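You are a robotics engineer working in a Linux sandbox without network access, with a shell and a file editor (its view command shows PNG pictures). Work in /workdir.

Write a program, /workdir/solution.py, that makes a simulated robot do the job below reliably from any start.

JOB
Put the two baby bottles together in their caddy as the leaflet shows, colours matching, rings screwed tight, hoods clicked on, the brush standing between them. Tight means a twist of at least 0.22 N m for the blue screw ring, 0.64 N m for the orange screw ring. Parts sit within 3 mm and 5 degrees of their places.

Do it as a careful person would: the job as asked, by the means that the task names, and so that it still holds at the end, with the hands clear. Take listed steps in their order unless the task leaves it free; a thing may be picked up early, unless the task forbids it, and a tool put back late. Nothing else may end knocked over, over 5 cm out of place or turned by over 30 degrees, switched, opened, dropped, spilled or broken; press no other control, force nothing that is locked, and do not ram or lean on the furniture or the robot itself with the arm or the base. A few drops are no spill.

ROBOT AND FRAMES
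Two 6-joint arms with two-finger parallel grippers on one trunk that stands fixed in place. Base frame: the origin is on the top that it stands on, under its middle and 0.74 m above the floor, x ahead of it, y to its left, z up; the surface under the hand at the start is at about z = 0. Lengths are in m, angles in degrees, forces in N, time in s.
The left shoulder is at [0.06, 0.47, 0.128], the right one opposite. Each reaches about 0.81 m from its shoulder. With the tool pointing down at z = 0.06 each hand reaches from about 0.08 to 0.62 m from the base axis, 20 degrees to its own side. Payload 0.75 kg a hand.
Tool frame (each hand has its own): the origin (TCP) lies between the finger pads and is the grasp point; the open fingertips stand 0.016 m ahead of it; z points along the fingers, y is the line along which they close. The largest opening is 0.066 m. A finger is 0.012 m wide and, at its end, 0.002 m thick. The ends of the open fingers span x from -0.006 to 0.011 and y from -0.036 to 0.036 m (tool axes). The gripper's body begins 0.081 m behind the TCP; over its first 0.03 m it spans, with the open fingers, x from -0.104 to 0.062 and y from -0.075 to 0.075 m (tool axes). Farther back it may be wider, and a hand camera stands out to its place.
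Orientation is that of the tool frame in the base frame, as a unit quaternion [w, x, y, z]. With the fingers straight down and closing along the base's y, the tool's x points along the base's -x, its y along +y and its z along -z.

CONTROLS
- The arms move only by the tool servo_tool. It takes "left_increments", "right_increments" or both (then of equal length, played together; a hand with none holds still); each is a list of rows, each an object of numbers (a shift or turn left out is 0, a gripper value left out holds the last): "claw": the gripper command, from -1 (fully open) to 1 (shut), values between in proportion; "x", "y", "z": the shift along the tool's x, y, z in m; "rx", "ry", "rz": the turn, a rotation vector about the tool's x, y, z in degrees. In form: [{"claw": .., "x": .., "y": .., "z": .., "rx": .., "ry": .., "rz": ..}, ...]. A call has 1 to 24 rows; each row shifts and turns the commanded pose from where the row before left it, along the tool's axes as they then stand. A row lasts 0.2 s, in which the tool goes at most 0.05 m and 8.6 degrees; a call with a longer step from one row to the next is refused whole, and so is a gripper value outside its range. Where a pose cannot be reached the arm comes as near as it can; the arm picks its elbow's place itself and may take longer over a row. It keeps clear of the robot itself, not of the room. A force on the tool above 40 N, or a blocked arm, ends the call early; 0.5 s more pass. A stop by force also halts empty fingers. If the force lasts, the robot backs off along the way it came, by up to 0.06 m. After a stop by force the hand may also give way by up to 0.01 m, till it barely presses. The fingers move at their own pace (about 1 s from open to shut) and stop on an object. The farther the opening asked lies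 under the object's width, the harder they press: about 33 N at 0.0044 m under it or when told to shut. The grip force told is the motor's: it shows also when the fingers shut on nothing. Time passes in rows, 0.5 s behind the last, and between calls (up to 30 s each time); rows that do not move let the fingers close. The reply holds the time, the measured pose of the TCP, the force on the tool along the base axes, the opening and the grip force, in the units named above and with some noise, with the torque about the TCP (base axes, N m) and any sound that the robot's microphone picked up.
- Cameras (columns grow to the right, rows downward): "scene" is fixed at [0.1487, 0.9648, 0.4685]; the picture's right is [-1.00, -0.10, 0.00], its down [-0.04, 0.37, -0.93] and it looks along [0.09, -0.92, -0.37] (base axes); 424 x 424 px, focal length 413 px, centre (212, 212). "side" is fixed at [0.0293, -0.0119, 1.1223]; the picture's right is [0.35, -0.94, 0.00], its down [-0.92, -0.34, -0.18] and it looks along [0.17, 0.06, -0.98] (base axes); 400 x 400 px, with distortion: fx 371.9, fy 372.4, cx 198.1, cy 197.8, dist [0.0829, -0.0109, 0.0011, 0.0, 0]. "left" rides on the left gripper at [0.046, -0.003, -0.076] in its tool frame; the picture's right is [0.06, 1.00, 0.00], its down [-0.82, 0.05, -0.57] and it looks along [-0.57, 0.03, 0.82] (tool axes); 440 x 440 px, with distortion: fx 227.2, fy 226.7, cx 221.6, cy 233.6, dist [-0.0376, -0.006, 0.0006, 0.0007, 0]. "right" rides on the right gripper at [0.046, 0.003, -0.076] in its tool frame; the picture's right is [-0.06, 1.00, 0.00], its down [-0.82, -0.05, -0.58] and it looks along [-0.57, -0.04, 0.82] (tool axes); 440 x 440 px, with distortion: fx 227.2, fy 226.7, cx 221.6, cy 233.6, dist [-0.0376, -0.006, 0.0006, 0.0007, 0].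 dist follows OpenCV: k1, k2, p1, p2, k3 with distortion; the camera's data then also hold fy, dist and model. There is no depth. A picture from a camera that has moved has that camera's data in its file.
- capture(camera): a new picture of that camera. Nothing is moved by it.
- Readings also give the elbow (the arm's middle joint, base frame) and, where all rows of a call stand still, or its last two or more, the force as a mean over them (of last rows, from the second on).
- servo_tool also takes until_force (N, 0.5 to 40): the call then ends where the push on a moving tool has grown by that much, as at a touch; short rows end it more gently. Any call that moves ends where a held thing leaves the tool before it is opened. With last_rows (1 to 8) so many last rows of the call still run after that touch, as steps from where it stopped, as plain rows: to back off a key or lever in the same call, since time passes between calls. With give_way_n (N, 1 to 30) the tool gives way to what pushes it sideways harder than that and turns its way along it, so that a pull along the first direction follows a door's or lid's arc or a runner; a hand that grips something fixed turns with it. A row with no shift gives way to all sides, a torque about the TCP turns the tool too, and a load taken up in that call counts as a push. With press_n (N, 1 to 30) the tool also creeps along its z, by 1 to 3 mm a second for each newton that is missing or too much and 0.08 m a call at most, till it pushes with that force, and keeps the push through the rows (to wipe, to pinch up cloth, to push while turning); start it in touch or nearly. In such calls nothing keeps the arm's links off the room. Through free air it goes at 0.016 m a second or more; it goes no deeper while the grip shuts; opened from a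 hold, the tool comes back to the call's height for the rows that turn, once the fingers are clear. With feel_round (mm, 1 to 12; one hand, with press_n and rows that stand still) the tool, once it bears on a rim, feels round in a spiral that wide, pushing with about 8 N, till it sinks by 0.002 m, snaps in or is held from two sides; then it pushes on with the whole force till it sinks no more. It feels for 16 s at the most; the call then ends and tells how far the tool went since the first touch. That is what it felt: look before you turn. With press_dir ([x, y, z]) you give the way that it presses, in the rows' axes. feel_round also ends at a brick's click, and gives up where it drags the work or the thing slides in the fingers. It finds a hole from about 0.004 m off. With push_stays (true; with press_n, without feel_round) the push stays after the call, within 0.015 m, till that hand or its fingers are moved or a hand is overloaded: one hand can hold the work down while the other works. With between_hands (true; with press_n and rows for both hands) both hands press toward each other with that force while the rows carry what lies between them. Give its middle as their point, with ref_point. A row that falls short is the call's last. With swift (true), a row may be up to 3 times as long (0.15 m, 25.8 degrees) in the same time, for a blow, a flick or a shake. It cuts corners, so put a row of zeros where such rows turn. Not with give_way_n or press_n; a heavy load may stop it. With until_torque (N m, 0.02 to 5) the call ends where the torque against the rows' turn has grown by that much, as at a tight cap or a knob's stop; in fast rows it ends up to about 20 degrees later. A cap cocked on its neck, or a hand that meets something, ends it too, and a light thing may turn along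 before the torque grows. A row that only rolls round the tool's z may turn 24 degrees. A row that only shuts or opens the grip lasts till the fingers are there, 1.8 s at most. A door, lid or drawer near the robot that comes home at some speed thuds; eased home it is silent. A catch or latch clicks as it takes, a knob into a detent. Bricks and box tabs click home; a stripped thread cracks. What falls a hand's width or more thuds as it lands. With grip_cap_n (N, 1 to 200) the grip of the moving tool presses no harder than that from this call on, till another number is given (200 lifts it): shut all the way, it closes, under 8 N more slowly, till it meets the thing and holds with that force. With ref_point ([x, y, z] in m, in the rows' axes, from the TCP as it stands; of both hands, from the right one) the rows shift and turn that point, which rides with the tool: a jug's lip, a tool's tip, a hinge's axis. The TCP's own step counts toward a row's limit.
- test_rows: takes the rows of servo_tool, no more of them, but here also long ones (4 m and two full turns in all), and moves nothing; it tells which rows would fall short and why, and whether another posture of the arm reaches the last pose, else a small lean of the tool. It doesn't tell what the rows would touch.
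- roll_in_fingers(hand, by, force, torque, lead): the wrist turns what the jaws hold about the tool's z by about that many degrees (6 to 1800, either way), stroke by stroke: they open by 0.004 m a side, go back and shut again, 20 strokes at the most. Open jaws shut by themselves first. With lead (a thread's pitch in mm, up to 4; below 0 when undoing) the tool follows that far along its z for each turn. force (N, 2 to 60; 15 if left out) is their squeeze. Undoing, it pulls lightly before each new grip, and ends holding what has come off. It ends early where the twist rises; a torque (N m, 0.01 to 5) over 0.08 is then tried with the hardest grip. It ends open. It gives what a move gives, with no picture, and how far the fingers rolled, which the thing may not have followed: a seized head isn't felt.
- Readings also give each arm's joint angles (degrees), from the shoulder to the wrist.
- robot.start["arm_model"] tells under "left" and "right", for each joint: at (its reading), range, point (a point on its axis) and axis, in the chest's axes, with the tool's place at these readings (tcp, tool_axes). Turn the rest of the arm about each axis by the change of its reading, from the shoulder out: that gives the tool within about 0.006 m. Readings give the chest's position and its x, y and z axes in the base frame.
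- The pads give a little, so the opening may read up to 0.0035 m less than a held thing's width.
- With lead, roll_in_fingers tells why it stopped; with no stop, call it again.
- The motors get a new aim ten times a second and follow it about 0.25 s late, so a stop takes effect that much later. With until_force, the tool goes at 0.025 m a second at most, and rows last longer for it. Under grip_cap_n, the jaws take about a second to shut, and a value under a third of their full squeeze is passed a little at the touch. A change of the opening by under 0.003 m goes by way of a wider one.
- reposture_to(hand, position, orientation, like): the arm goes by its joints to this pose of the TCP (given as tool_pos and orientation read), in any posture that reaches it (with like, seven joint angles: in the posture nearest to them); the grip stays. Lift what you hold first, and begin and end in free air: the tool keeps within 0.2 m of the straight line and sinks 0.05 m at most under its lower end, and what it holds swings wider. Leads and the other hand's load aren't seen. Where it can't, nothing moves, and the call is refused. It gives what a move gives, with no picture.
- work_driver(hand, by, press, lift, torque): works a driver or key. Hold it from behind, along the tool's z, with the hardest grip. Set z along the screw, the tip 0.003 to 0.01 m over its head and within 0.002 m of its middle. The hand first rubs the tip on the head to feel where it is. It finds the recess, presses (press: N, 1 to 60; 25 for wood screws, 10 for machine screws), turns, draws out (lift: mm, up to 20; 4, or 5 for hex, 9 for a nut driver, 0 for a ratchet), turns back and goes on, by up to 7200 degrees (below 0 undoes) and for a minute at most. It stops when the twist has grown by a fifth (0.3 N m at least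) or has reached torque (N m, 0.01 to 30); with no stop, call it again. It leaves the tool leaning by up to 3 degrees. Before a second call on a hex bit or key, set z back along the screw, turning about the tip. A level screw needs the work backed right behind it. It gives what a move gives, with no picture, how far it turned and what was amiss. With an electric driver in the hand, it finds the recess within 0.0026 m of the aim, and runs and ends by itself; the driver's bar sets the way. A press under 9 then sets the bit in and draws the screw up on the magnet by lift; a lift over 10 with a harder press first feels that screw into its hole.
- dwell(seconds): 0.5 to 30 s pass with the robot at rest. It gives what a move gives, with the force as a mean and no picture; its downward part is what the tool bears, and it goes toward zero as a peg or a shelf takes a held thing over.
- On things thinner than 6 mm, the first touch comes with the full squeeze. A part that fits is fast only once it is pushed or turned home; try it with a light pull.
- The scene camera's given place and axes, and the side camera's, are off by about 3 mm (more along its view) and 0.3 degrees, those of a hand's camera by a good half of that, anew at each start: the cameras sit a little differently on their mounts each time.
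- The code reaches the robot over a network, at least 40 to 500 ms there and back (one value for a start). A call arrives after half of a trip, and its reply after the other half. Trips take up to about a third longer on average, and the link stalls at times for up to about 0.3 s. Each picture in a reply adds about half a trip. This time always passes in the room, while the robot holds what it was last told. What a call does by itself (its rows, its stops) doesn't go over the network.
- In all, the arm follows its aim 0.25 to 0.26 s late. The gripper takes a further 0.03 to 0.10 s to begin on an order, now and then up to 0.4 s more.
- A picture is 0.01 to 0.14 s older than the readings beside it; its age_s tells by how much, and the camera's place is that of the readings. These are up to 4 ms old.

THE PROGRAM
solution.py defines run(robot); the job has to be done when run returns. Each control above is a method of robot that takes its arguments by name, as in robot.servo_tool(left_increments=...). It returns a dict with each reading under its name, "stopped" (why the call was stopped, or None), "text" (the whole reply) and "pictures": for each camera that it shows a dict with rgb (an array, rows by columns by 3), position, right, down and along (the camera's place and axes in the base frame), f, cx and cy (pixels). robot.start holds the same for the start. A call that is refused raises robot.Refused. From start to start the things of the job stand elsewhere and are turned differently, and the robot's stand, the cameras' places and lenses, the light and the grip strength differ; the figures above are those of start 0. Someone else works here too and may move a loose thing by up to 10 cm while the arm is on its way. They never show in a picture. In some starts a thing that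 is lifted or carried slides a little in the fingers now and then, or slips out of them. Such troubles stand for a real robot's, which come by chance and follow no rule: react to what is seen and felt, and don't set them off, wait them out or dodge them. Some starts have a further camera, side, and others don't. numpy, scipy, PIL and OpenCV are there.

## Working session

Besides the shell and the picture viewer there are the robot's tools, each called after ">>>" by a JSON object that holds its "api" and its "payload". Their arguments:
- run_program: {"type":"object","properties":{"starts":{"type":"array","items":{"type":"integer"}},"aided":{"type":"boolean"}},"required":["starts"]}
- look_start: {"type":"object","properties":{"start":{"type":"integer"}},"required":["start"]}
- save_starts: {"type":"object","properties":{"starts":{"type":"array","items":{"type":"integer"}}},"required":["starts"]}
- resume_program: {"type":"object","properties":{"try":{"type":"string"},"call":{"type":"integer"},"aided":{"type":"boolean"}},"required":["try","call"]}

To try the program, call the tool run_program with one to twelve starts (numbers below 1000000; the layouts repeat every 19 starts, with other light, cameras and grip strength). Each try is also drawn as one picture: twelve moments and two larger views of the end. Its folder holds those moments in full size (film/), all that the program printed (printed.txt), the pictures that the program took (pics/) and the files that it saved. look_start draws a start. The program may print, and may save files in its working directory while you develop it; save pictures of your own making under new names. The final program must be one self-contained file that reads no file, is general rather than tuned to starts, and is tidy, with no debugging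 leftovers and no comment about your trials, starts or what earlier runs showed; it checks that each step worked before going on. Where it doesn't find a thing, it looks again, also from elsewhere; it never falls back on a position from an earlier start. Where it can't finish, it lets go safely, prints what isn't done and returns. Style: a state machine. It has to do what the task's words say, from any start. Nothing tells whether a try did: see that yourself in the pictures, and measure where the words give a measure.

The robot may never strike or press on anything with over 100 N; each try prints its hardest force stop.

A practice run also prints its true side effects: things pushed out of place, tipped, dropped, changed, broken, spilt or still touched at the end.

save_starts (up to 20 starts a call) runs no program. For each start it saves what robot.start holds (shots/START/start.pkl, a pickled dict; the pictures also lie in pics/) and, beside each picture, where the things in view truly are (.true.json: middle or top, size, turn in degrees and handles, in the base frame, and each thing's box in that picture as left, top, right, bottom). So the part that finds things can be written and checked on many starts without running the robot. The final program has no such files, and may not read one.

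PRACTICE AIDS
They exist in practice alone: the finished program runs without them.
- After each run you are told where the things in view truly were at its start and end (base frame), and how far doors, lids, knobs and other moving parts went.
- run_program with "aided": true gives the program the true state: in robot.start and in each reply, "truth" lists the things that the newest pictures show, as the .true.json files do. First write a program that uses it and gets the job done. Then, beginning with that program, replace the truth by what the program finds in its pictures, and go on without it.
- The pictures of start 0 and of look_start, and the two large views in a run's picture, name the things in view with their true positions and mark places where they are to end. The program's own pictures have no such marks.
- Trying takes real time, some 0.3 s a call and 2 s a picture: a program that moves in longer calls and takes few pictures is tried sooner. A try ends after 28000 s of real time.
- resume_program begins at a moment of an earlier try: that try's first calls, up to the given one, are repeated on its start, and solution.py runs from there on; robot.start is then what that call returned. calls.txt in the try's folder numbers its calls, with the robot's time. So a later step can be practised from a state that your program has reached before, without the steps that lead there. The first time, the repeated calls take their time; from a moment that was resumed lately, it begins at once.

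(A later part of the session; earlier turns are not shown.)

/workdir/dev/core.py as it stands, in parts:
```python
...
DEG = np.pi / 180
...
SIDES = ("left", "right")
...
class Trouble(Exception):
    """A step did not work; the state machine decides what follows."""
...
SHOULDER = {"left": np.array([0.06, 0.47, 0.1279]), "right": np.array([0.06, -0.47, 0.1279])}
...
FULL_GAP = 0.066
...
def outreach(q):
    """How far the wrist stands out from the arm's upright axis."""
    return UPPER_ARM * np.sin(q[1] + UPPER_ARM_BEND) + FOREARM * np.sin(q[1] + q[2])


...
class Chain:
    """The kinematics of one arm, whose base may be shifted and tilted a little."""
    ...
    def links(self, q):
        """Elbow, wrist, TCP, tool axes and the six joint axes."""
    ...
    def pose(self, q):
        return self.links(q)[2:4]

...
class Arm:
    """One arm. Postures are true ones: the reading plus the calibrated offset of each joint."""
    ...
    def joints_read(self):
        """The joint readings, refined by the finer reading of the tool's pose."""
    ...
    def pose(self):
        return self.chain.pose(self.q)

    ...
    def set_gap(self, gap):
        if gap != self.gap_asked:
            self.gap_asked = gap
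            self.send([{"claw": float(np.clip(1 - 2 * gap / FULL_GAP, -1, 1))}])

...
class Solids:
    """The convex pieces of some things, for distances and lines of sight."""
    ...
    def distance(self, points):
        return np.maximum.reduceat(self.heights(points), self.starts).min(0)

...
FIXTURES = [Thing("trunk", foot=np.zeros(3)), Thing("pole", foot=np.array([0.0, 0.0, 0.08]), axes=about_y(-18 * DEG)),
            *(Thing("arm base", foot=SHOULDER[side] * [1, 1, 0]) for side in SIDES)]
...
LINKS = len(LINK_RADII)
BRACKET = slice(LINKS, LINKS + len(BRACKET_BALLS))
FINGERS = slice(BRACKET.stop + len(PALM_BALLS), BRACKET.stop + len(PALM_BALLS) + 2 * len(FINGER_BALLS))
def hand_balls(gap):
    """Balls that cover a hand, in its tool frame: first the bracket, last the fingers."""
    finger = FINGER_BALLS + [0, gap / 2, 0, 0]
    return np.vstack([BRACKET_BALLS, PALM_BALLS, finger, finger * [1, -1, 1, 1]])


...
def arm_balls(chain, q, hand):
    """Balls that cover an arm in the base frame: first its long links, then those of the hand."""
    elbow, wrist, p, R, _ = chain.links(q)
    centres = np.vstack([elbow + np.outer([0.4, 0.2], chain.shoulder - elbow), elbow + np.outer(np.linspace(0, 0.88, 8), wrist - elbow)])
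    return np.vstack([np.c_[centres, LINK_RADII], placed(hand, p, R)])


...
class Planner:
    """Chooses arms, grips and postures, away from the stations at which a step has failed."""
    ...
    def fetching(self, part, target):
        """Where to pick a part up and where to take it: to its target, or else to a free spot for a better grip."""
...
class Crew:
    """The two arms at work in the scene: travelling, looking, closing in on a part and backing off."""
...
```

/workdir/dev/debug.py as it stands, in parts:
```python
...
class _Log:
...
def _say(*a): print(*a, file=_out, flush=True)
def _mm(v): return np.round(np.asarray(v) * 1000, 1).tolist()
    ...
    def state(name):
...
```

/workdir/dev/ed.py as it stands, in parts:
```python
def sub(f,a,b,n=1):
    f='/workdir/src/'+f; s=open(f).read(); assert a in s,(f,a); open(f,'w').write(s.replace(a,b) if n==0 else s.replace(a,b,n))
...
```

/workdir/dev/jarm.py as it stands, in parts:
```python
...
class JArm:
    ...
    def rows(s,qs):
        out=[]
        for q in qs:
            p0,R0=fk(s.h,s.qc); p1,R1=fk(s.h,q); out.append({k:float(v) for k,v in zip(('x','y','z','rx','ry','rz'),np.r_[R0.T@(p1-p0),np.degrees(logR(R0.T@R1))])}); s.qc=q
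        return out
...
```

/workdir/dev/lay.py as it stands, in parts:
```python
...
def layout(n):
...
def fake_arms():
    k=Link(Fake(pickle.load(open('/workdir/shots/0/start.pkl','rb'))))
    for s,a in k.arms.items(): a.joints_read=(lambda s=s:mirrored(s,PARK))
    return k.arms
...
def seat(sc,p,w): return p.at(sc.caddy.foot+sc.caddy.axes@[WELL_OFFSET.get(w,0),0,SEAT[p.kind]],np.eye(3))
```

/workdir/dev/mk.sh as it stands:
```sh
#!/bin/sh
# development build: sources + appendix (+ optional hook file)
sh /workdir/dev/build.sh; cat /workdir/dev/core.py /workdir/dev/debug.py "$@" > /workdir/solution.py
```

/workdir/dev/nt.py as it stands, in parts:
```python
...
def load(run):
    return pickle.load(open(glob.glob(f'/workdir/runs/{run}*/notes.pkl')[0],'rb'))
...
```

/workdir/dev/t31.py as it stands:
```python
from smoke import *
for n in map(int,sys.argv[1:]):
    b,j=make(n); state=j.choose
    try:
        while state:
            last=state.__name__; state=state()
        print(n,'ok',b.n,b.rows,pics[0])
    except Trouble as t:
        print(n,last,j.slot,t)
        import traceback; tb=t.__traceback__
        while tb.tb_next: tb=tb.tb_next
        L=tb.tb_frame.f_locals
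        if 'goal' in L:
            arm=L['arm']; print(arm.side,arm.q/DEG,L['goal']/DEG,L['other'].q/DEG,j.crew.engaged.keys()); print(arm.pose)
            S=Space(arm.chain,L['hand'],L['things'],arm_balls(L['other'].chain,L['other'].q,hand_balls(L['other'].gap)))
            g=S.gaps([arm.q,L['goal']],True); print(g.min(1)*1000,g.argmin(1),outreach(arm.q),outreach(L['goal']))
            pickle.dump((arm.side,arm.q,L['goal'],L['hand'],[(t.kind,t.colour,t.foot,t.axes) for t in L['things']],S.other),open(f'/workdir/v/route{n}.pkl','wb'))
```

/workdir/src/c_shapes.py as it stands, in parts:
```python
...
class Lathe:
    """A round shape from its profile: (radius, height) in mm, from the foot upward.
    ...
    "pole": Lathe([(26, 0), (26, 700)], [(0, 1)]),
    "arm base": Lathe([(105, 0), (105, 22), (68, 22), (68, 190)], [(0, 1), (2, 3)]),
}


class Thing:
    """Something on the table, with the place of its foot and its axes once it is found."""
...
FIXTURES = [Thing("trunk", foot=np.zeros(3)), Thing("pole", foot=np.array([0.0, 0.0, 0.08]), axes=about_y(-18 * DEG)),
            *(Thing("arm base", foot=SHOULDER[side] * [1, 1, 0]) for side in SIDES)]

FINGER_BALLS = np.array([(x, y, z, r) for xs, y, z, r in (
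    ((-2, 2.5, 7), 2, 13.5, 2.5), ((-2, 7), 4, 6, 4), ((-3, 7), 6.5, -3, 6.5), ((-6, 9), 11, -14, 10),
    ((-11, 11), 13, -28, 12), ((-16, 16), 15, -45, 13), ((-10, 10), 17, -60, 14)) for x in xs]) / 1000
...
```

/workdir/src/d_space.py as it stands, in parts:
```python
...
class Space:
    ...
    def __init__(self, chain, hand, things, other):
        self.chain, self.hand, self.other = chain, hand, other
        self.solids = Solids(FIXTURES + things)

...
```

```bash
cd /workdir; cat src/f_calib.py; grep -n "TROUBLE\|STOP\|out of reach" runs/030_start13/out.txt | cut -c1-220 | head -30
```

```text
WELL_OFFSET = {"blue": -0.068, "orange": 0.068}
CADDY_TOP = 0.03
ERROR_SPREAD = np.r_[np.array([0.7, 0.4, 0.3, 2.5, 1.5, 2.5, 0.15, 0.15, 0.15]) * DEG, [0.0015] * 3,
                     0.0045, 0.003, 0.001, 0.3 * DEG, 0.3 * DEG]
READING_SPREAD = np.full(6, 0.06 * DEG)


def caddy_lines():
    """The edges on the caddy's top: points, normals out of its white face, and their bias in pixels."""
    points, normals = [], []
    circles = [(x, radius, out, 48) for x in WELL_OFFSET.values() for radius, out in ((0.0363, -1), (0.03185, 1))]
    for x, radius, out, count in circles + [(0.0, 0.0081, -1, 14)]:
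        around = np.array([flat(2 * np.pi * i / count) for i in range(count)])
        points.append([x, 0, CADDY_TOP + (0.0004 if x else 0)] + radius * around)
        normals.append(out * around)
    round_ones = sum(map(len, points))
    for sign in (1, -1):
        points += [np.linspace([-0.105, sign * 0.0419, CADDY_TOP], [0.105, sign * 0.0419, CADDY_TOP], 36),
                   np.linspace([sign * 0.1098, -0.038, CADDY_TOP], [sign * 0.1098, 0.038, CADDY_TOP], 16)]
        normals += [np.tile([0.0, sign, 0], (36, 1)), np.tile([sign, 0.0, 0], (16, 1))]
    points = np.vstack(points)
    return points, np.vstack(normals), np.where(np.arange(len(points)) < round_ones, -0.2, 0.26)


CADDY_POINTS, CADDY_NORMALS, CADDY_BIAS = caddy_lines()


def annulus(inner, outer, cell):
    reach = int(outer / cell) + 1
    radius = np.hypot(*np.mgrid[-reach:reach + 1, -reach:reach + 1]) * cell
    kernel = ((radius >= inner) & (radius <= outer)).astype(np.float32)
    return kernel / kernel.sum()


def well_rings(view, cell=0.003):
    """Where the blue and the orange ring of the caddy seem to lie, seen from above, or None."""
    grid = np.moveaxis(np.mgrid[-0.02:0.55:cell, -0.42:0.42:cell, CADDY_TOP:1:1][..., 0], 0, -1)
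    pixels = view.project(grid)
    rgb = sample(view.rgb, pixels)
    known = sample(view.open, pixels) * (unit(view.eye - grid)[..., 2] > 0.5)
    if known.sum() < 2000:
        return None
    tint = (rgb[..., 0] - rgb[..., 2]) / (rgb[..., 0] + rgb[..., 2] + 30)
    tint -= np.median(tint[known > 0.5])
    peaks = []
    for sign in (-1, 1):
        strength = (np.clip(sign * tint - 0.05, 0, 0.25) * known).astype(np.float32)
        ring, inside, outside = (cv2.filter2D(strength, -1, annulus(a, b, cell)) for a, b in ((0.03, 0.038), (0, 0.024), (0.043, 0.048)))
        score = ring - 2 * inside - outside
        best = (score == cv2.dilate(score, np.ones((11, 11)))) & (score > 0.03)
        peaks.append(list(zip(score[best], grid[best])))
    pairs = [(min(a, b), one, other) for a, one in peaks[0] for b, other in peaks[1] if abs(norm(one - other) - 0.136) < 0.014]
    return np.array(max(pairs, key=lambda pair: pair[0])[1:]) if pairs else None


def steepest(profiles, steps, reach):
    """Where each profile falls most steeply, near its middle by preference, and by how much."""
    falls, steps = profiles[:, :-4] - profiles[:, 4:], steps[2:-2]
    best = np.argmax(falls * np.exp(-0.5 * (steps / (1.3 * reach)) ** 2), 1)
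    inner = np.clip(best, 1, len(steps) - 2)
    a, b, c = (falls[np.arange(len(falls)), inner + i] for i in (-1, 0, 1))
    shift = np.clip(0.5 * (a - c) / np.minimum(a - 2 * b + c, -1e-9), -1, 1)
    return steps[inner] + shift * (steps[1] - steps[0]), np.where(best == inner, b, 0)


def caddy_edges(view, caddy, reach, drift=0, solids=None):
    """The caddy's edges near where they are expected: which ones, their pixels and directions.

    The last value tells how many of them should be in sight.
    """
    points = CADDY_POINTS @ caddy.axes.T + caddy.foot
    tangents = cross(UP, CADDY_NORMALS) @ caddy.axes.T
    pixels, across = view.edge_lines(points, tangents, CADDY_NORMALS @ caddy.axes.T)
    seen = np.ones(len(points), bool) if solids is None else ~solids.hide(view.eye, points + 0.001 * UP, 0.002)
    if drift:
        shifted = pixels + np.mgrid[-drift:drift + 1, -drift:drift + 1].reshape(2, -1, 1).transpose(1, 2, 0)
        falls = np.clip(sample(view.white, shifted - across) - sample(view.white, shifted + across), -0.3, 0.3)
        pixels = shifted[np.argmax((falls * sample(view.open, shifted) * seen).sum(1))]
    steps = np.arange(-reach - 1, reach + 1.01, 0.5)
    offsets, falls = steepest(sample(view.white, pixels[:, None] + steps[:, None] * across[:, None]), steps, reach)
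    pixels = pixels + (offsets - CADDY_BIAS)[:, None] * across
    seen &= sample(view.open, pixels) > 0.99
    found = seen & (falls > 0.15)
    return found, pixels[found], across[found], seen.sum()


def caddy_at(place):
    return Thing("caddy", foot=np.array([place[0], place[1], 0.0]), axes=about_z(place[2]))


def slopes_of(function, x, steps):
    """A function's values and their derivatives."""
    values = function(x)
    return values, np.array([(function(x + step) - values) / step.sum() for step in np.diag(steps)]).T


def caddy_misses(view, place, points, pixels, across):
    caddy = caddy_at(place)
    return np.sum((view.project(points @ caddy.axes.T + caddy.foot) - pixels) * across, 1)


def tracked_caddy(caddy, views, solids):
    """Fits the caddy near where it was. Returns it, the edge points that fit and those in sight."""
    start = place = np.r_[caddy.foot[:2], np.arctan2(caddy.axes[1, 0], caddy.axes[0, 0])]
    stiffness = np.array([0.004, 0.004, 1.5 * DEG]) ** -2
    for reach, drift, noise in ((2, 4, 1.0), (2, 0, 0.6), (1.5, 0, 0.4)):
        H, g, fitting, in_sight = np.diag(stiffness), stiffness * (place - start), 0, 0
        for view in views:
            found, pixels, across, seen = caddy_edges(view, caddy_at(place), reach, drift, solids)
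            r, J = slopes_of(lambda x: caddy_misses(view, x, CADDY_POINTS[found], pixels, across), place, np.full(3, 1e-5))
            weight = 0.2 / (noise ** 2 + r ** 2)
            H, g = H + J.T * weight @ J, g + J.T * weight @ r
            fitting, in_sight = fitting + np.sum(np.abs(r) < 0.8), in_sight + seen
        place = place - np.linalg.solve(H, g)
    return caddy_at(place), fitting, in_sight


def sought_caddy(caddy, views, cell=0.002):
    """The likeliest place of a caddy that has been moved, by the edges of its white top."""
    grid = caddy.foot + np.moveaxis(np.mgrid[-0.25:0.25:cell, -0.25:0.25:cell, CADDY_TOP:1:1][..., 0], 0, -1)
    slopes = np.zeros((2, *grid.shape[:2]), np.float32)
    for view in views:
        pixels = view.project(grid)
        white = cv2.GaussianBlur(sample(view.white, pixels), (0, 0), 1.0)
        slopes += np.clip(np.gradient(white), -0.06, 0.06) * cv2.erode(sample(view.open, pixels), np.ones((5, 5)))
    best = 0.0, caddy
    for angle in np.arange(-45, 46, 2) * DEG:
        axes, kernels = about_z(angle) @ caddy.axes, np.zeros((2, 125, 125), np.float32)
        rows, columns, _ = np.round(CADDY_POINTS @ axes.T / cell + 62).astype(int).T
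        kernels[:, rows, columns] = -(CADDY_NORMALS @ axes.T).T[:2]
        score = sum(cv2.filter2D(slope, -1, kernel, borderType=cv2.BORDER_CONSTANT) for slope, kernel in zip(slopes, kernels))
        best = max(best, (score.max(), caddy.at(grid.reshape(-1, 3)[score.argmax()] * [1, 1, 0], axes)), key=lambda option: option[0])
    return best[1]


class Calibration:
    """Fits the errors of both arms and the caddy's place to all pictures that show the caddy."""

    def __init__(self, views):
        self.views = views
        self.spread = np.r_[ERROR_SPREAD, ERROR_SPREAD, 1.0, 1.0, 10.0, np.tile(READING_SPREAD, len(views))]
        self.x = np.zeros(len(self.spread))
        self.caddy, self.errors, self.support = None, None, {}

    def columns(self, i):
        first = 17 * SIDES.index(self.views[i].side)
        return np.r_[first:first + 17, 34:37, 37 + 6 * i:43 + 6 * i]

    def unknowns(self, i):
        """The arm's errors at one view, followed by the caddy's place."""
        x = self.x[self.columns(i)]
        return np.r_[x[:6] + x[20:], x[6:20]]

    def adjust(self, sightings, noise):
        """One robust least-squares step on sightings: points of the caddy, pixels, directions."""
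        H, g = np.diag(self.spread ** -2), self.x / self.spread ** 2
        for i, (points, pixels, across) in sightings.items():
            def misses(x, view=self.views[i]):
                view.place(x[:17])
                return caddy_misses(view, x[17:], points, pixels, across)
            r, J = slopes_of(misses, self.unknowns(i), np.full(20, 1e-5))
            J, weight = np.c_[J, J[:, :6]], 1 / (noise ** 2 + r ** 2 / 2)
            H[np.ix_(self.columns(i), self.columns(i))] += J.T * weight @ J
            g[self.columns(i)] += J.T * weight @ r
            self.support[i] = int((np.abs(r) < 2 * noise).sum())
        self.x -= np.linalg.solve(H, g)
        self.caddy = caddy_at(self.x[34:37])
        self.errors = dict(zip(SIDES, np.split(self.x[:34], 2)))
        for i, view in enumerate(self.views):
            view.place(self.unknowns(i)[:17])

    def solve(self):
        """Returns whether both arms saw the caddy often enough."""
        for view in self.views:
            view.place(np.zeros(17))
        rings = {i: pair for i, pair in enumerate(map(well_rings, self.views)) if pair is not None}
        if not rings:
            return False
        usual = max(rings.values(), key=lambda a: sum(norm(a - b).max() < 0.06 for b in rings.values()))
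        self.x[34:37] = *usual.mean(0)[:2], np.arctan2(*(usual[1] - usual[0])[1::-1])
        centres = np.repeat([[x, 0, CADDY_TOP] for x in WELL_OFFSET.values()], 2, 0)
        sightings = {i: (centres, np.repeat(self.views[i].project(pair), 2, 0), np.tile(np.eye(2), (2, 1)))
                     for i, pair in rings.items() if norm(pair - usual).max() < 0.08}
        for noise in (20, 8, 3, 1.5):
            self.adjust(sightings, noise)
        for reach, drift, noise in ((2, 9, 1.0), (2, 4, 0.7), (2, 2, 0.5), (1.5, 0, 0.3), (1.5, 0, 0.25)):
            edges = {i: caddy_edges(view, self.caddy, reach, drift) for i, view in enumerate(self.views)}
            self.support = {}
            for _ in range(2):
                self.adjust({i: (CADDY_POINTS[found], *rest) for i, (found, *rest, _) in edges.items() if found.sum() > 90}, noise)
        return all(sum(count > 100 for i, count in self.support.items() if self.views[i].side == side) >= 4 for side in SIDES)
16:   STOP 58 stopped in row 9 (left hand): the force on the tool changed by as much as was asked; the commanded pose now li
35:   STOP 82 stopped in row 9 (right hand): the force on the tool changed by as much as was asked; the commanded pose now l
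58:   STOP 108 stopped in row 6 (left hand): the force on the tool changed by as much as was asked; the commanded pose now li
99:  TROUBLE the cream teat does not sit in its place
114:   STOP 186 stopped in row 5 (left hand): the force on the tool changed by as much as was asked; the commanded pose now li
118:   STOP 195 stopped in row 5 (left hand): the force on the tool changed by as much as was asked; the commanded pose now li
122:   STOP 200 stopped in row 5 (left hand): the force on the tool changed by as much as was asked; the commanded pose now li
126:   STOP 204 stopped in row 5 (left hand): the force on the tool changed by as much as was asked; the commanded pose now li
128:  TROUBLE the cream teat does not go down to its place
149:  TROUBLE the cream teat is not where it was
159:    260 right hand out of reach, approached as far as the arm can: row 1 (row 1: the arm would meet the robot's body; short by 0.005 m and 0.0 degrees)
160:  TROUBLE right arm: out of reach
167:    268 right hand out of reach, approached as far as the arm can: row 1 (row 1: the arm would meet the robot's body; short by 0.005 m and 0.0 degrees)
168:  TROUBLE right arm: out of reach
175:    276 right hand out of reach, approached as far as the arm can: row 1 (row 1: the arm would meet the robot's body; short by 0.004 m and 0.0 degrees)
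176:  TROUBLE right arm: out of reach
183:    284 right hand out of reach, approached as far as the arm can: row 2 (row 2: the arm would meet the robot's body; short by 0.007 m and 0.0 degrees)
184:  TROUBLE right arm: out of reach
191:    292 right hand out of reach, approached as far as the arm can: row 1 (row 1: the arm would meet the robot's body; short by 0.004 m and 0.0 degrees)
192:  TROUBLE right arm: out of reach
201:    if time.time() - s.t0 > _CAP or s.troubles > _TROUBLES: raise RuntimeError('development cap')
```

```bash
cd /workdir; sed -n 85,165p runs/030_start13/out.txt | cut -c1-170; cat dev/nt.py dev/lay.py | head -90
```

```text
    confirm pic 42 sup 0.85 shift [4.0, 1.1, 1.1] err [3.2, 1.5, 1.9] tilt 0.0/0
grasp  [call 150 pic 42 t=293 real 517] ('teat', 'blue')
    confirm pic 43 sup 0.79 shift [0.7, -0.5, -0.5] err [3.9, 1.0, 1.4] tilt 0.6/0
    gap 0.0323 foot in tool [3.0, -0.0, 21.6]
carry  [call 155 pic 43 t=301 real 529] ('teat', 'blue')
put_down  [call 157 pic 43 t=306 real 537] ('teat', 'blue')
    held pic 44 sup 0.49 shift [-5.5, -1.1, 11.4] swing -2.1 gap 0.0323 err [-3.8, 2.4, -5.5] tilt 2.4/0
    caddy 153/172 [2.3, -0.2] 0.20
    held pic 45 sup 0.40 shift [-0.4, -0.9, 0.5] swing 0.2 gap 0.0323 err [-3.7, 2.6, -6.6] tilt 0.2/3
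    caddy 132/170 [0.5, 0.0] 0.10
    lowered [0.0, -1.1, -11.4] left -1.9 foot off [0.4, -1.5, -1.9] F [0.  0.2 8.8]
check_seat  [call 165 pic 45 t=317 real 560] ('teat', 'blue')
    caddy 326/364 [-2.1, -1.2] -0.06
    in_seat pic 47 sup 0.48 shift [9.7, -2.9, 3.1] err [-1.9, 0.2, 1.1] tilt 5.2/11
  TROUBLE the cream teat does not sit in its place
recover  [call 170 pic 47 t=324 real 571] ('teat', 'blue')
choose  [call 170 pic 47 t=324 real 571] 
  plan cream teat left tilt 0 cost 0.1 seat [195.2, 98.1, 160.1]
approach  [call 170 pic 47 t=324 real 571] ('teat', 'blue')
    confirm pic 48 sup 0.71 shift [-0.2, 0.2, 2.7] err [-2.1, 0.4, 3.8] tilt 6.6/11
grasp  [call 173 pic 48 t=328 real 577] ('teat', 'blue')
    confirm pic 49 sup 0.65 shift [2.1, 0.3, -0.7] err [0.0, 0.8, 3.1] tilt 9.6/11
    gap 0.0323 foot in tool [2.7, -0.0, 21.8]
carry  [call 178 pic 49 t=336 real 590] ('teat', 'blue')
put_down  [call 180 pic 49 t=339 real 597] ('teat', 'blue')
    held pic 50 sup 0.65 shift [-0.3, -1.5, -0.0] swing -0.4 gap 0.0322 err [-0.7, 1.3, 2.1] tilt 0.5/2
    caddy 81/81 [-0.7, 0.4] -0.04
    held pic 51 sup 0.69 shift [0.5, -1.2, -0.3] swing -0.2 gap 0.0322 err [0.5, 1.7, 3.2] tilt 0.6/2
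    caddy 78/85 [1.0, 0.1] 0.07
   STOP 186 stopped in row 5 (left hand): the force on the tool changed by as much as was asked; the commanded pose now li
    lowered [-0.1, -0.8, -7.3] left 3.1 foot off [0.3, -0.7, 3.1] F [ 0.3 -0.4 11.8]
    held pic 52 sup 0.69 shift [-0.2, -1.3, -0.4] swing -0.3 gap 0.0322 err [0.3, 1.3, 2.6] tilt 0.3/2
    caddy 75/84 [-0.1, -0.2] -0.01
   STOP 195 stopped in row 5 (left hand): the force on the tool changed by as much as was asked; the commanded pose now li
    lowered [0.6, -2.0, -7.6] left 3.5 foot off [0.7, -2.0, 3.5] F [-0.9  1.3 -0.8]
    held pic 53 sup 0.69 shift [0.2, -1.5, 0.2] swing -0.1 gap 0.0322 err [0.7, 1.7, 2.6] tilt 0.3/2
    caddy 81/85 [0.0, 0.3] 0.06
   STOP 200 stopped in row 5 (left hand): the force on the tool changed by as much as was asked; the commanded pose now li
    lowered [0.2, -1.3, -7.0] left 3.4 foot off [0.3, -1.3, 3.4] F [-0.1 -0.4 12.2]
    held pic 54 sup 0.72 shift [0.2, -1.4, 0.0] swing -0.0 gap 0.0322 err [0.4, 1.1, 3.4] tilt 0.2/3
    caddy 81/87 [-0.0, -0.0] -0.10
   STOP 204 stopped in row 5 (left hand): the force on the tool changed by as much as was asked; the commanded pose now li
    lowered [0.3, -1.9, -7.1] left 3.3 foot off [0.4, -2.1, 3.2] F [ 0.2 -0.4 13.1]
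  TROUBLE the cream teat does not go down to its place
recover  [call 205 pic 54 t=373 real 669] ('teat', 'blue')
carry  [call 205 pic 54 t=373 real 669] ('teat', 'blue')
put_down  [call 208 pic 54 t=377 real 677] ('teat', 'blue')
    held pic 55 sup 0.63 shift [-0.3, -1.5, -0.1] swing 0.0 gap 0.0322 err [-1.0, 1.0, 2.6] tilt 0.3/2
    caddy 80/80 [-0.8, -0.2] 0.05
    held pic 56 sup 0.70 shift [-0.1, -1.3, 0.1] swing -0.1 gap 0.0322 err [0.1, 1.8, 2.4] tilt 0.7/2
    caddy 80/85 [0.9, 0.3] 0.08
    lowered [0.7, -2.6, -8.4] left 3.2 foot off [0.6, -3.5, 3.1] F [ 0.2 -0.2 11.9]
    held pic 57 sup 0.69 shift [0.3, -1.2, 0.2] swing -0.1 gap 0.0322 err [0.2, 1.5, 2.5] tilt 0.2/2
    caddy 82/88 [-0.1, -0.1] -0.05
    lowered [0.8, -2.3, -7.5] left 2.9 foot off [0.7, -2.1, 2.9] F [ 0.5 -1.2 12.1]
check_seat  [call 224 pic 57 t=399 real 723] ('teat', 'blue')
    caddy 323/338 [-0.7, -0.8] -0.10
    in_seat pic 59 sup 0.74 shift [-0.5, 0.1, 1.8] err [-0.5, -0.2, 1.8] tilt 0.7/0
    seated off [-0.5, -0.1, 0.0] err [-0.5, -0.3, 0.0] tilt 0.0/0
choose  [call 229 pic 59 t=405 real 732] 
  plan cream teat right tilt 0 cost 0.8 seat [187.4, -348.9, 22.6]
approach  [call 229 pic 59 t=405 real 733] ('teat', 'orange')
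    confirm pic 60 sup 0.00
    confirm pic 62 sup 0.00
  TROUBLE the cream teat is not where it was
recover  [call 239 pic 62 t=428 real 765] ('teat', 'orange')
choose  [call 239 pic 62 t=428 real 765] 
search  [call 239 pic 62 t=428 real 765] ('teat', 'orange')
    caddy 970/1301 [-0.2, 1.3] -0.17
choose  [call 255 pic 70 t=461 real 820] 
  plan cream teat right tilt -10 cost 1.1 seat [190.0, -430.7, 21.8]
approach  [call 255 pic 70 t=461 real 821] ('teat', 'orange')
    confirm pic 71 sup 0.78 shift [0.7, 2.7, 1.6] err [2.6, 0.0, 1.3] tilt 0.0/0
grasp  [call 258 pic 71 t=472 real 835] ('teat', 'orange')
    260 right hand out of reach, approached as far as the arm can: row 1 (row 1: the arm would meet the robot's body; short by 0.005 m and 0.0 degrees)
  TROUBLE right arm: out of reach
recover  [call 260 pic 71 t=475 real 839] ('teat', 'orange')
choose  [call 263 pic 71 t=479 real 844] 
  plan cream teat right tilt -10 cost 0.9 seat [190.7, -428.1, 23.3]
approach  [call 263 pic 71 t=479 real 845] ('teat', 'orange')
    confirm pic 72 sup 0.80 shift [-0.3, -0.0, 0.7] err [2.3, 0.0, 2.0] tilt 0.0/0
from core import *
import pickle,glob,os,sys,time
from mont import mont
np.set_printoptions(suppress=True,linewidth=220,precision=2)
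def load(run):
    return pickle.load(open(glob.glob(f'/workdir/runs/{run}*/notes.pkl')[0],'rb'))
def view_of(log,ref):
    i,side,joints,gap,errors,grey=ref; pic=dict(log[i][2]['pic']); pic['rgb']=cv2.imdecode(pic['rgb'],-1)
    v=View(pic,side,joints,gap,errors); v.grey=grey; return v
def thing(t): return Thing(*t)
def others(n,part):
    T=[thing(t) for t in n['things']]; same=[t for t in T if (t.kind,t.colour)==(part.kind,part.colour)]
    if same: T.remove(min(same,key=lambda t:norm(t.middle-part.middle)))
    return Solids(FIXTURES+T)
def draw(v,poses,solids,k=2,box=None):
    im=cv2.resize(v.rgb.astype(np.uint8),None,fx=k,fy=k,interpolation=cv2.INTER_CUBIC)
    for p,c in zip(poses,((255,255,0),(255,0,0),(0,255,0))):
        if p is None: continue
        for x,y in outline_in(v,p,solids,4.0)[1]: cv2.circle(im,(int((x+.5)*k),int((y+.5)*k)),1,c,-1)
    if box:
        c=np.clip((v.project(poses[0].middle)*k).astype(int),box*k,440*k-box*k); im=im[c[1]-box*k:c[1]+box*k,c[0]-box*k:c[0]+box*k]
    return im
from data import *
import json
def layout(n):
    T={}
    for f in glob.glob(f'/workdir/shots/{n}/pics/*.true.json'):
        d=json.load(open(f)); d=d if isinstance(d,list) else d.get('things',d)
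        for t in d: T[(t['name'],tuple(t['centre']))]=t
    TT=true_things(list(T.values())); g=lambda k:[t for t in TT if t.kind==k][0]
    sc=Scene(); sc.caddy=g('caddy'); sc.stand=g('stand'); sc.leaflet=g('leaflet'); sc.leaflet.foot[2]=0; sc.doubted=[]
    for p in sc.parts:
        c=[t for t in TT if t.kind==p.kind and t.colour==p.colour]
        if not c: print('no',p); continue
        t=c[0]; TT.remove(t)
        if 30<t.tilt<150: t=resting(t,t.centre,rest_axes(t,True)[3])
        p.move_to(t)
    return sc
def fake_arms():
    k=Link(Fake(pickle.load(open('/workdir/shots/0/start.pkl','rb'))))
    for s,a in k.arms.items(): a.joints_read=(lambda s=s:mirrored(s,PARK))
    return k.arms
SEAT={'bottle':.008,'tube':.064,'teat':.135,'ring':.12,'hood':.136,'brush':.008}
def seat(sc,p,w): return p.at(sc.caddy.foot+sc.caddy.axes@[WELL_OFFSET.get(w,0),0,SEAT[p.kind]],np.eye(3))
```

```bash
cd /workdir/dev; export OMP_NUM_THREADS=1 OPENBLAS_NUM_THREADS=1; cat > t40.py <<'E'
from nt import *
log,notes=load('030_start13')
for i in (259,267,275,283,291):
    n,k,r=log[i]
    q=np.array(r['right_joint angles'])[[0,1,3,4,5,6]]*DEG
    ch=Chain('right'); b=arm_balls(ch,q,hand_balls(r['right_finger_gap']))
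    g=Solids(FIXTURES).distance(b[:,:3])-b[:,3]
    el,wr,p,R,_=ch.links(q)
    print(q/DEG,p,outreach(q),'gap',g.min(),g.argmin(),LINKS,BRACKET,b[g.argmin()], 'palm',g[BRACKET.stop:FINGERS.start].min(),'fing',g[FINGERS].min())
    print('   ',r['text'][:300].replace('\n',' | '))
E
python3 t40.py; grep -l "robot's body\|would meet" ../runs/*/out.txt | head -20;  grep -h "out of reach," ../runs/02[7-9]*/out.txt ../runs/030*/out.txt | cut -c1-170 | head
```

```text
[ 23.2 -23.9 151.5  -8.1  62.1  -5. ] [ 0.2  -0.44  0.05] 0.17055108531407404 gap 0.015604377448558807 39 10 slice(10, 15, None) [ 0.18 -0.42  0.04  0.  ] palm 0.021748913884162904 fing 0.015604377448558807
    time: 475.2 | left_tool_pos: [0.2941, 0.465, 0.3287] | left_orientation: [0.063, -0.011, 0.998, -0.023] | left_ft_force: [0.3, -0.6, 0.5] | left_ft_torque: [-0.03, 0.0, -0.03] | left_finger_gap: 0.066 | left_gripper_force: 0.1 | left_joint angles: [-1.0, -25.1, 0.0, 95.3, 2.7, 102.6, 1.0] | left_elbow: [-0.0151, 0.
[ 23.2 -24.7 151.7  -8.   62.6  -4.6] [ 0.19 -0.44  0.05] 0.16829520478022164 gap 0.014226396977901458 37 10 slice(10, 15, None) [ 0.17 -0.42  0.03  0.  ] palm 0.019551812171936037 fing 0.014226396977901458
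    time: 486.2 | left_tool_pos: [0.294, 0.465, 0.3288] | left_orientation: [0.063, -0.011, 0.998, -0.023] | left_ft_force: [-0.3, 0.2, -0.1] | left_ft_torque: [0.01, -0.01, 0.0] | left_finger_gap: 0.066 | left_gripper_force: 0.0 | left_joint angles: [-1.0, -25.1, 0.0, 95.3, 2.7, 102.6, 1.0] | left_elbow: [-0.0151, 0.4
[ 22.9 -24.5 151.8  -8.   62.   -5.3] [ 0.2  -0.44  0.05] 0.16838523474077977 gap 0.014683843314647674 39 10 slice(10, 15, None) [ 0.17 -0.42  0.04  0.  ] palm 0.02059286689758301 fing 0.014683843314647674
    time: 497.7 | left_tool_pos: [0.294, 0.465, 0.3288] | left_orientation: [0.064, -0.011, 0.998, -0.023] | left_ft_force: [0.6, 0.1, -0.1] | left_ft_torque: [0.0, -0.05, 0.01] | left_finger_gap: 0.066 | left_gripper_force: 0.0 | left_joint angles: [-1.0, -25.1, 0.0, 95.3, 2.7, 102.6, 0.9] | left_elbow: [-0.013, 0.467
[ 23.3 -24.1 151.9  -7.9  61.6  -5.4] [ 0.2  -0.44  0.05] 0.1688695271388137 gap 0.014899373710155487 39 10 slice(10, 15, None) [ 0.17 -0.42  0.04  0.  ] palm 0.02066780483722687 fing 0.014899373710155487
    time: 509.4 | left_tool_pos: [0.294, 0.465, 0.3289] | left_orientation: [0.064, -0.011, 0.998, -0.023] | left_ft_force: [0.4, 1.8, 0.0] | left_ft_torque: [0.02, -0.01, -0.02] | left_finger_gap: 0.066 | left_gripper_force: 0.1 | left_joint angles: [-1.0, -25.2, 0.0, 95.3, 2.7, 102.6, 0.9] | left_elbow: [-0.013, 0.46
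[ 23.2 -24.8 151.9  -8.   62.1  -5.3] [ 0.2  -0.44  0.05] 0.16746073603110906 gap 0.014546622931957244 37 10 slice(10, 15, None) [ 0.17 -0.42  0.03  0.  ] palm 0.019818051218986513 fing 0.014546622931957244
    time: 521.0 | left_tool_pos: [0.2939, 0.465, 0.3289] | left_orientation: [0.064, -0.011, 0.998, -0.023] | left_ft_force: [0.4, -0.4, 0.4] | left_ft_torque: [-0.01, -0.03, -0.02] | left_finger_gap: 0.066 | left_gripper_force: 0.1 | left_joint angles: [-1.1, -25.2, 0.0, 95.3, 2.7, 102.6, 0.9] | left_elbow: [-0.013, 0
../runs/030_start13/out.txt
    140 left hand out of reach, approached as far as the arm can: row 4 (row 4: the arm can't take that pose from this posture; short by 0.033 m and 1.0 degre
    260 right hand out of reach, approached as far as the arm can: row 1 (row 1: the arm would meet the robot's body; short by 0.005 m and 0.0 degrees)
    268 right hand out of reach, approached as far as the arm can: row 1 (row 1: the arm would meet the robot's body; short by 0.005 m and 0.0 degrees)
    276 right hand out of reach, approached as far as the arm can: row 1 (row 1: the arm would meet the robot's body; short by 0.004 m and 0.0 degrees)
    284 right hand out of reach, approached as far as the arm can: row 2 (row 2: the arm would meet the robot's body; short by 0.007 m and 0.0 degrees)
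    292 right hand out of reach, approached as far as the arm can: row 1 (row 1: the arm would meet the robot's body; short by 0.004 m and 0.0 degrees)
```

```bash
cd /workdir; grep -h -B3 -A1 "STOP" runs/02[7-9]*/out.txt runs/030*/out.txt | grep -v "as much as was asked" | grep -B2 -A1 "STOP" | grep -A3 "^carry" | cut -c1-190 | head -50; cat dev/hist.py | head -30; cat dev/ed.py
```

```text
carry  [call 53 pic 18 t=113 real 166] ('bottle', 'blue')
   STOP 54 stopped in row 6 (left hand): the held thing left the tool; the commanded pose is now the measured one
  TROUBLE stopped in row 6 (left hand): the held thing left the tool
--
--
carry  [call 50 pic 18 t=104 real 196] ('bottle', 'blue')
   STOP 52 stopped in row 6 (left hand): the held thing left the tool; the commanded pose is now the measured one
  TROUBLE left arm: stopped in row 6 (left hand): the held thing left the tool
--
--
carry  [call 47 pic 18 t=113 real 199] ('bottle', 'blue')
   STOP 48 stopped in row 6 (left hand): the held thing left the tool; the commanded pose is now the measured one
  TROUBLE left arm: stopped in row 6 (left hand): the held thing left the tool
--
--
carry  [call 361 pic 66 t=676 real 1321] ('hood', 'blue')
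   STOP 362 stopped in row 6 (left hand): the held thing left the tool; the commanded pose is now the measured one
  TROUBLE left arm: stopped in row 6 (left hand): the held thing left the tool
--
--
carry  [call 92 pic 30 t=171 real 305] ('tube', 'blue')
   STOP 93 stopped in row 6 (right hand): the held thing left the tool; the commanded pose is now the measured one
  TROUBLE right arm: stopped in row 6 (right hand): the held thing left the tool
--
--
carry  [call 373 pic 66 t=678 real 1327] ('hood', 'blue')
   STOP 375 stopped in row 10 (left hand): the held thing left the tool; the commanded pose is now the measured one
    375 heard: thud
"""true motions of things that were not in the hand: python3 hist.py run..."""
import pickle,glob,sys,numpy as np
for run in sys.argv[1:]:
  for f in sorted(glob.glob(f'/workdir/runs/{run}*/notes.pkl')):
    log,_=pickle.load(open(f,'rb')); print('==',f.split('/')[-2]); last={}; out=[]; tool={}; pic=0
    for i,(n,k,r) in enumerate(log):
        pic+=n=='capture'
        if 'left_tool_pos' in r: tool={s:(np.array(r[s+'_tool_pos']),r[s+'_finger_gap'],r[s+'_gripper_force']) for s in('left','right')}
        if n!='capture': continue
        for name in {t['name'] for t in r.get('truth',[])}:
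            now=[t for t in r['truth'] if t['name']==name]; old=last.setdefault(name,[]); cap=2 if name in('green vent tube','bottle teat') else 1
            d=lambda a,b:np.linalg.norm(np.subtract(a['centre'],b['centre']))+abs(a['tilt']-b['tilt'])*3e-4
            now.sort(key=lambda t:min([d(t,o) for o in old],default=0)); free=list(old)
            for t in now:
                o=min(free,key=lambda o:d(t,o),default=None)
                if o is None or (len(old)<cap and d(t,o)>.03): old.append(dict(t)); continue
                free=[x for x in free if x is not o]
                held=any(np.linalg.norm(p-t['centre'])<.09 and F>5 for p,g,F in tool.values())
                if d(t,o)>.005 and not held and not o.get('held') and not('ring' in name and d(t,o)<.008): out.append(f"  call {i+1} pic {pic} {name} {o['centre']} {o['tilt']} -> {t['centre']} {t['tilt']}")
                o.update(t); o['held']=held
    print('\n'.join(out[:8]))
def sub(f,a,b,n=1):
    f='/workdir/src/'+f; s=open(f).read(); assert a in s,(f,a); open(f,'w').write(s.replace(a,b) if n==0 else s.replace(a,b,n))
def between(f,a,b,new):
    f='/workdir/src/'+f; s=open(f).read(); i=s.index(a); j=s.index(b,i+1) if b else len(s); open(f,'w').write(s[:i]+new+s[j:])
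```

```bash
cd /workdir/dev; export OMP_NUM_THREADS=1 OPENBLAS_NUM_THREADS=1; cat > e1.py <<'E'
from ed import *
sub('c_shapes.py','''    "arm base": Lathe([(105, 0), (105, 22), (68, 22), (68, 190)], [(0, 1), (2, 3)]),
''','''    "arm base": Lathe([(105, 0), (105, 22), (68, 22), (68, 190)], [(0, 1), (2, 3)]),
    "keep out": Lathe([(115, 0), (115, 34), (80, 34), (80, 190)], [(0, 1), (2, 3)]),
''')
sub('c_shapes.py','''for side in SIDES)]

FINGER_BALLS''','''for side in SIDES)]
KEEP_OUT = [Thing("keep out", foot=SHOULDER[side] * [1, 1, 0]) for side in SIDES]

FINGER_BALLS''')
sub('d_space.py','Solids(FIXTURES + things)','Solids(FIXTURES[:2] + KEEP_OUT + things)')
E
python3 e1.py; cat > chaos.py <<'E'

_CAP = 7000; _TROUBLES = 26
def _hook(job):
    rng = np.random.default_rng(int(abs(job.crew.link.state['left_tool_pos'][0]) * 1e4 + job.crew.link.state['pictures']['left']['rgb'].sum()))
    tried, armed, go, send = set(), [None], Crew.go, Arm.send
    def go2(s, arm, goal, carried=None, grip=None, unseen=()):
        if carried and job.slot not in tried:
            tried.add(job.slot)
            if rng.random() < _P: armed[0] = arm
        try: go(s, arm, goal, carried, grip, unseen)
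        finally: armed[0] = None
    def send2(s, rows, **o):
        if armed[0] is s and len(rows) > 4:
            armed[0] = None; k = int(min(rng.integers(1, 12), len(rows) - 3)); part = rows[:k + 2]
            part[k] = dict(part[k], claw=float(max(1 - 2 * (s.gap + 0.007) / FULL_GAP, -1)))
            send(s, part); s.gap_asked = None; s.set_gap(0); s.aim, s.aim_known = s.joints_read() + s.sag, False
            _say('   CHAOS drop', job.part, 'row', k, _mm(s.pose[0])); raise Trouble('chaos')
        return send(s, rows, **o)
    Crew.go, Arm.send = go2, send2
_P = 0.5
E
sh mk.sh chaos.py; python3 -c "
import pickle;d=pickle.load(open('/workdir/shots/0/start.pkl','rb'));print(d['pictures'].keys())"; cat > t41.py <<'E'
from lay import *
sc=layout(13); arms=fake_arms(); P=Planner(arms,sc)
t=[p for p in sc.parts if p.kind=='teat']; t=min(t,key=lambda p:p.foot[1])
for xy in ((0.187,-0.434),(0.16,-0.38),(0.1,-0.345),(0.2,-0.5),(0.06,-0.33)):
    t.foot=np.array([*xy,0.]); st,tg=P.fetching(t,seat(sc,t,'orange'))
    print(xy, st and (st.side,st.grip.tilt/DEG,round(st.cost,1),np.round(st.path[0]/DEG)), tg and tg.foot)
E
python3 t41.py;  python3 t31.py 13 | cut -c1-200
```

```text
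dict_keys(['scene', 'right', 'left', 'side'])
(0.187, -0.434) ('right', np.float64(-20.0), np.float64(1.1), array([ 16., -10., 148.,   0.,  62.,   0.])) [ 0.18 -0.04  0.14]
(0.16, -0.38) ('right', np.float64(-20.0), np.float64(1.1), array([ 43., -10., 148.,  -1.,  62.,  -1.])) [ 0.18 -0.04  0.14]
(0.1, -0.345) ('right', np.float64(-20.0), np.float64(1.3), array([ 73., -10., 148.,  -1.,  62.,  -1.])) [ 0.18 -0.04  0.14]
(0.2, -0.5) ('right', np.float64(-20.0), np.float64(1.1), array([ -8.,  -8., 146.,  -3.,  62.,  -6.])) [ 0.18 -0.04  0.14]
(0.06, -0.33) ('right', np.float64(-20.0), np.float64(1.2), array([ 90.,  -9., 147.,  -0.,  62.,  -0.])) [ 0.18 -0.04  0.14]
13 ok 464 2337 66
```

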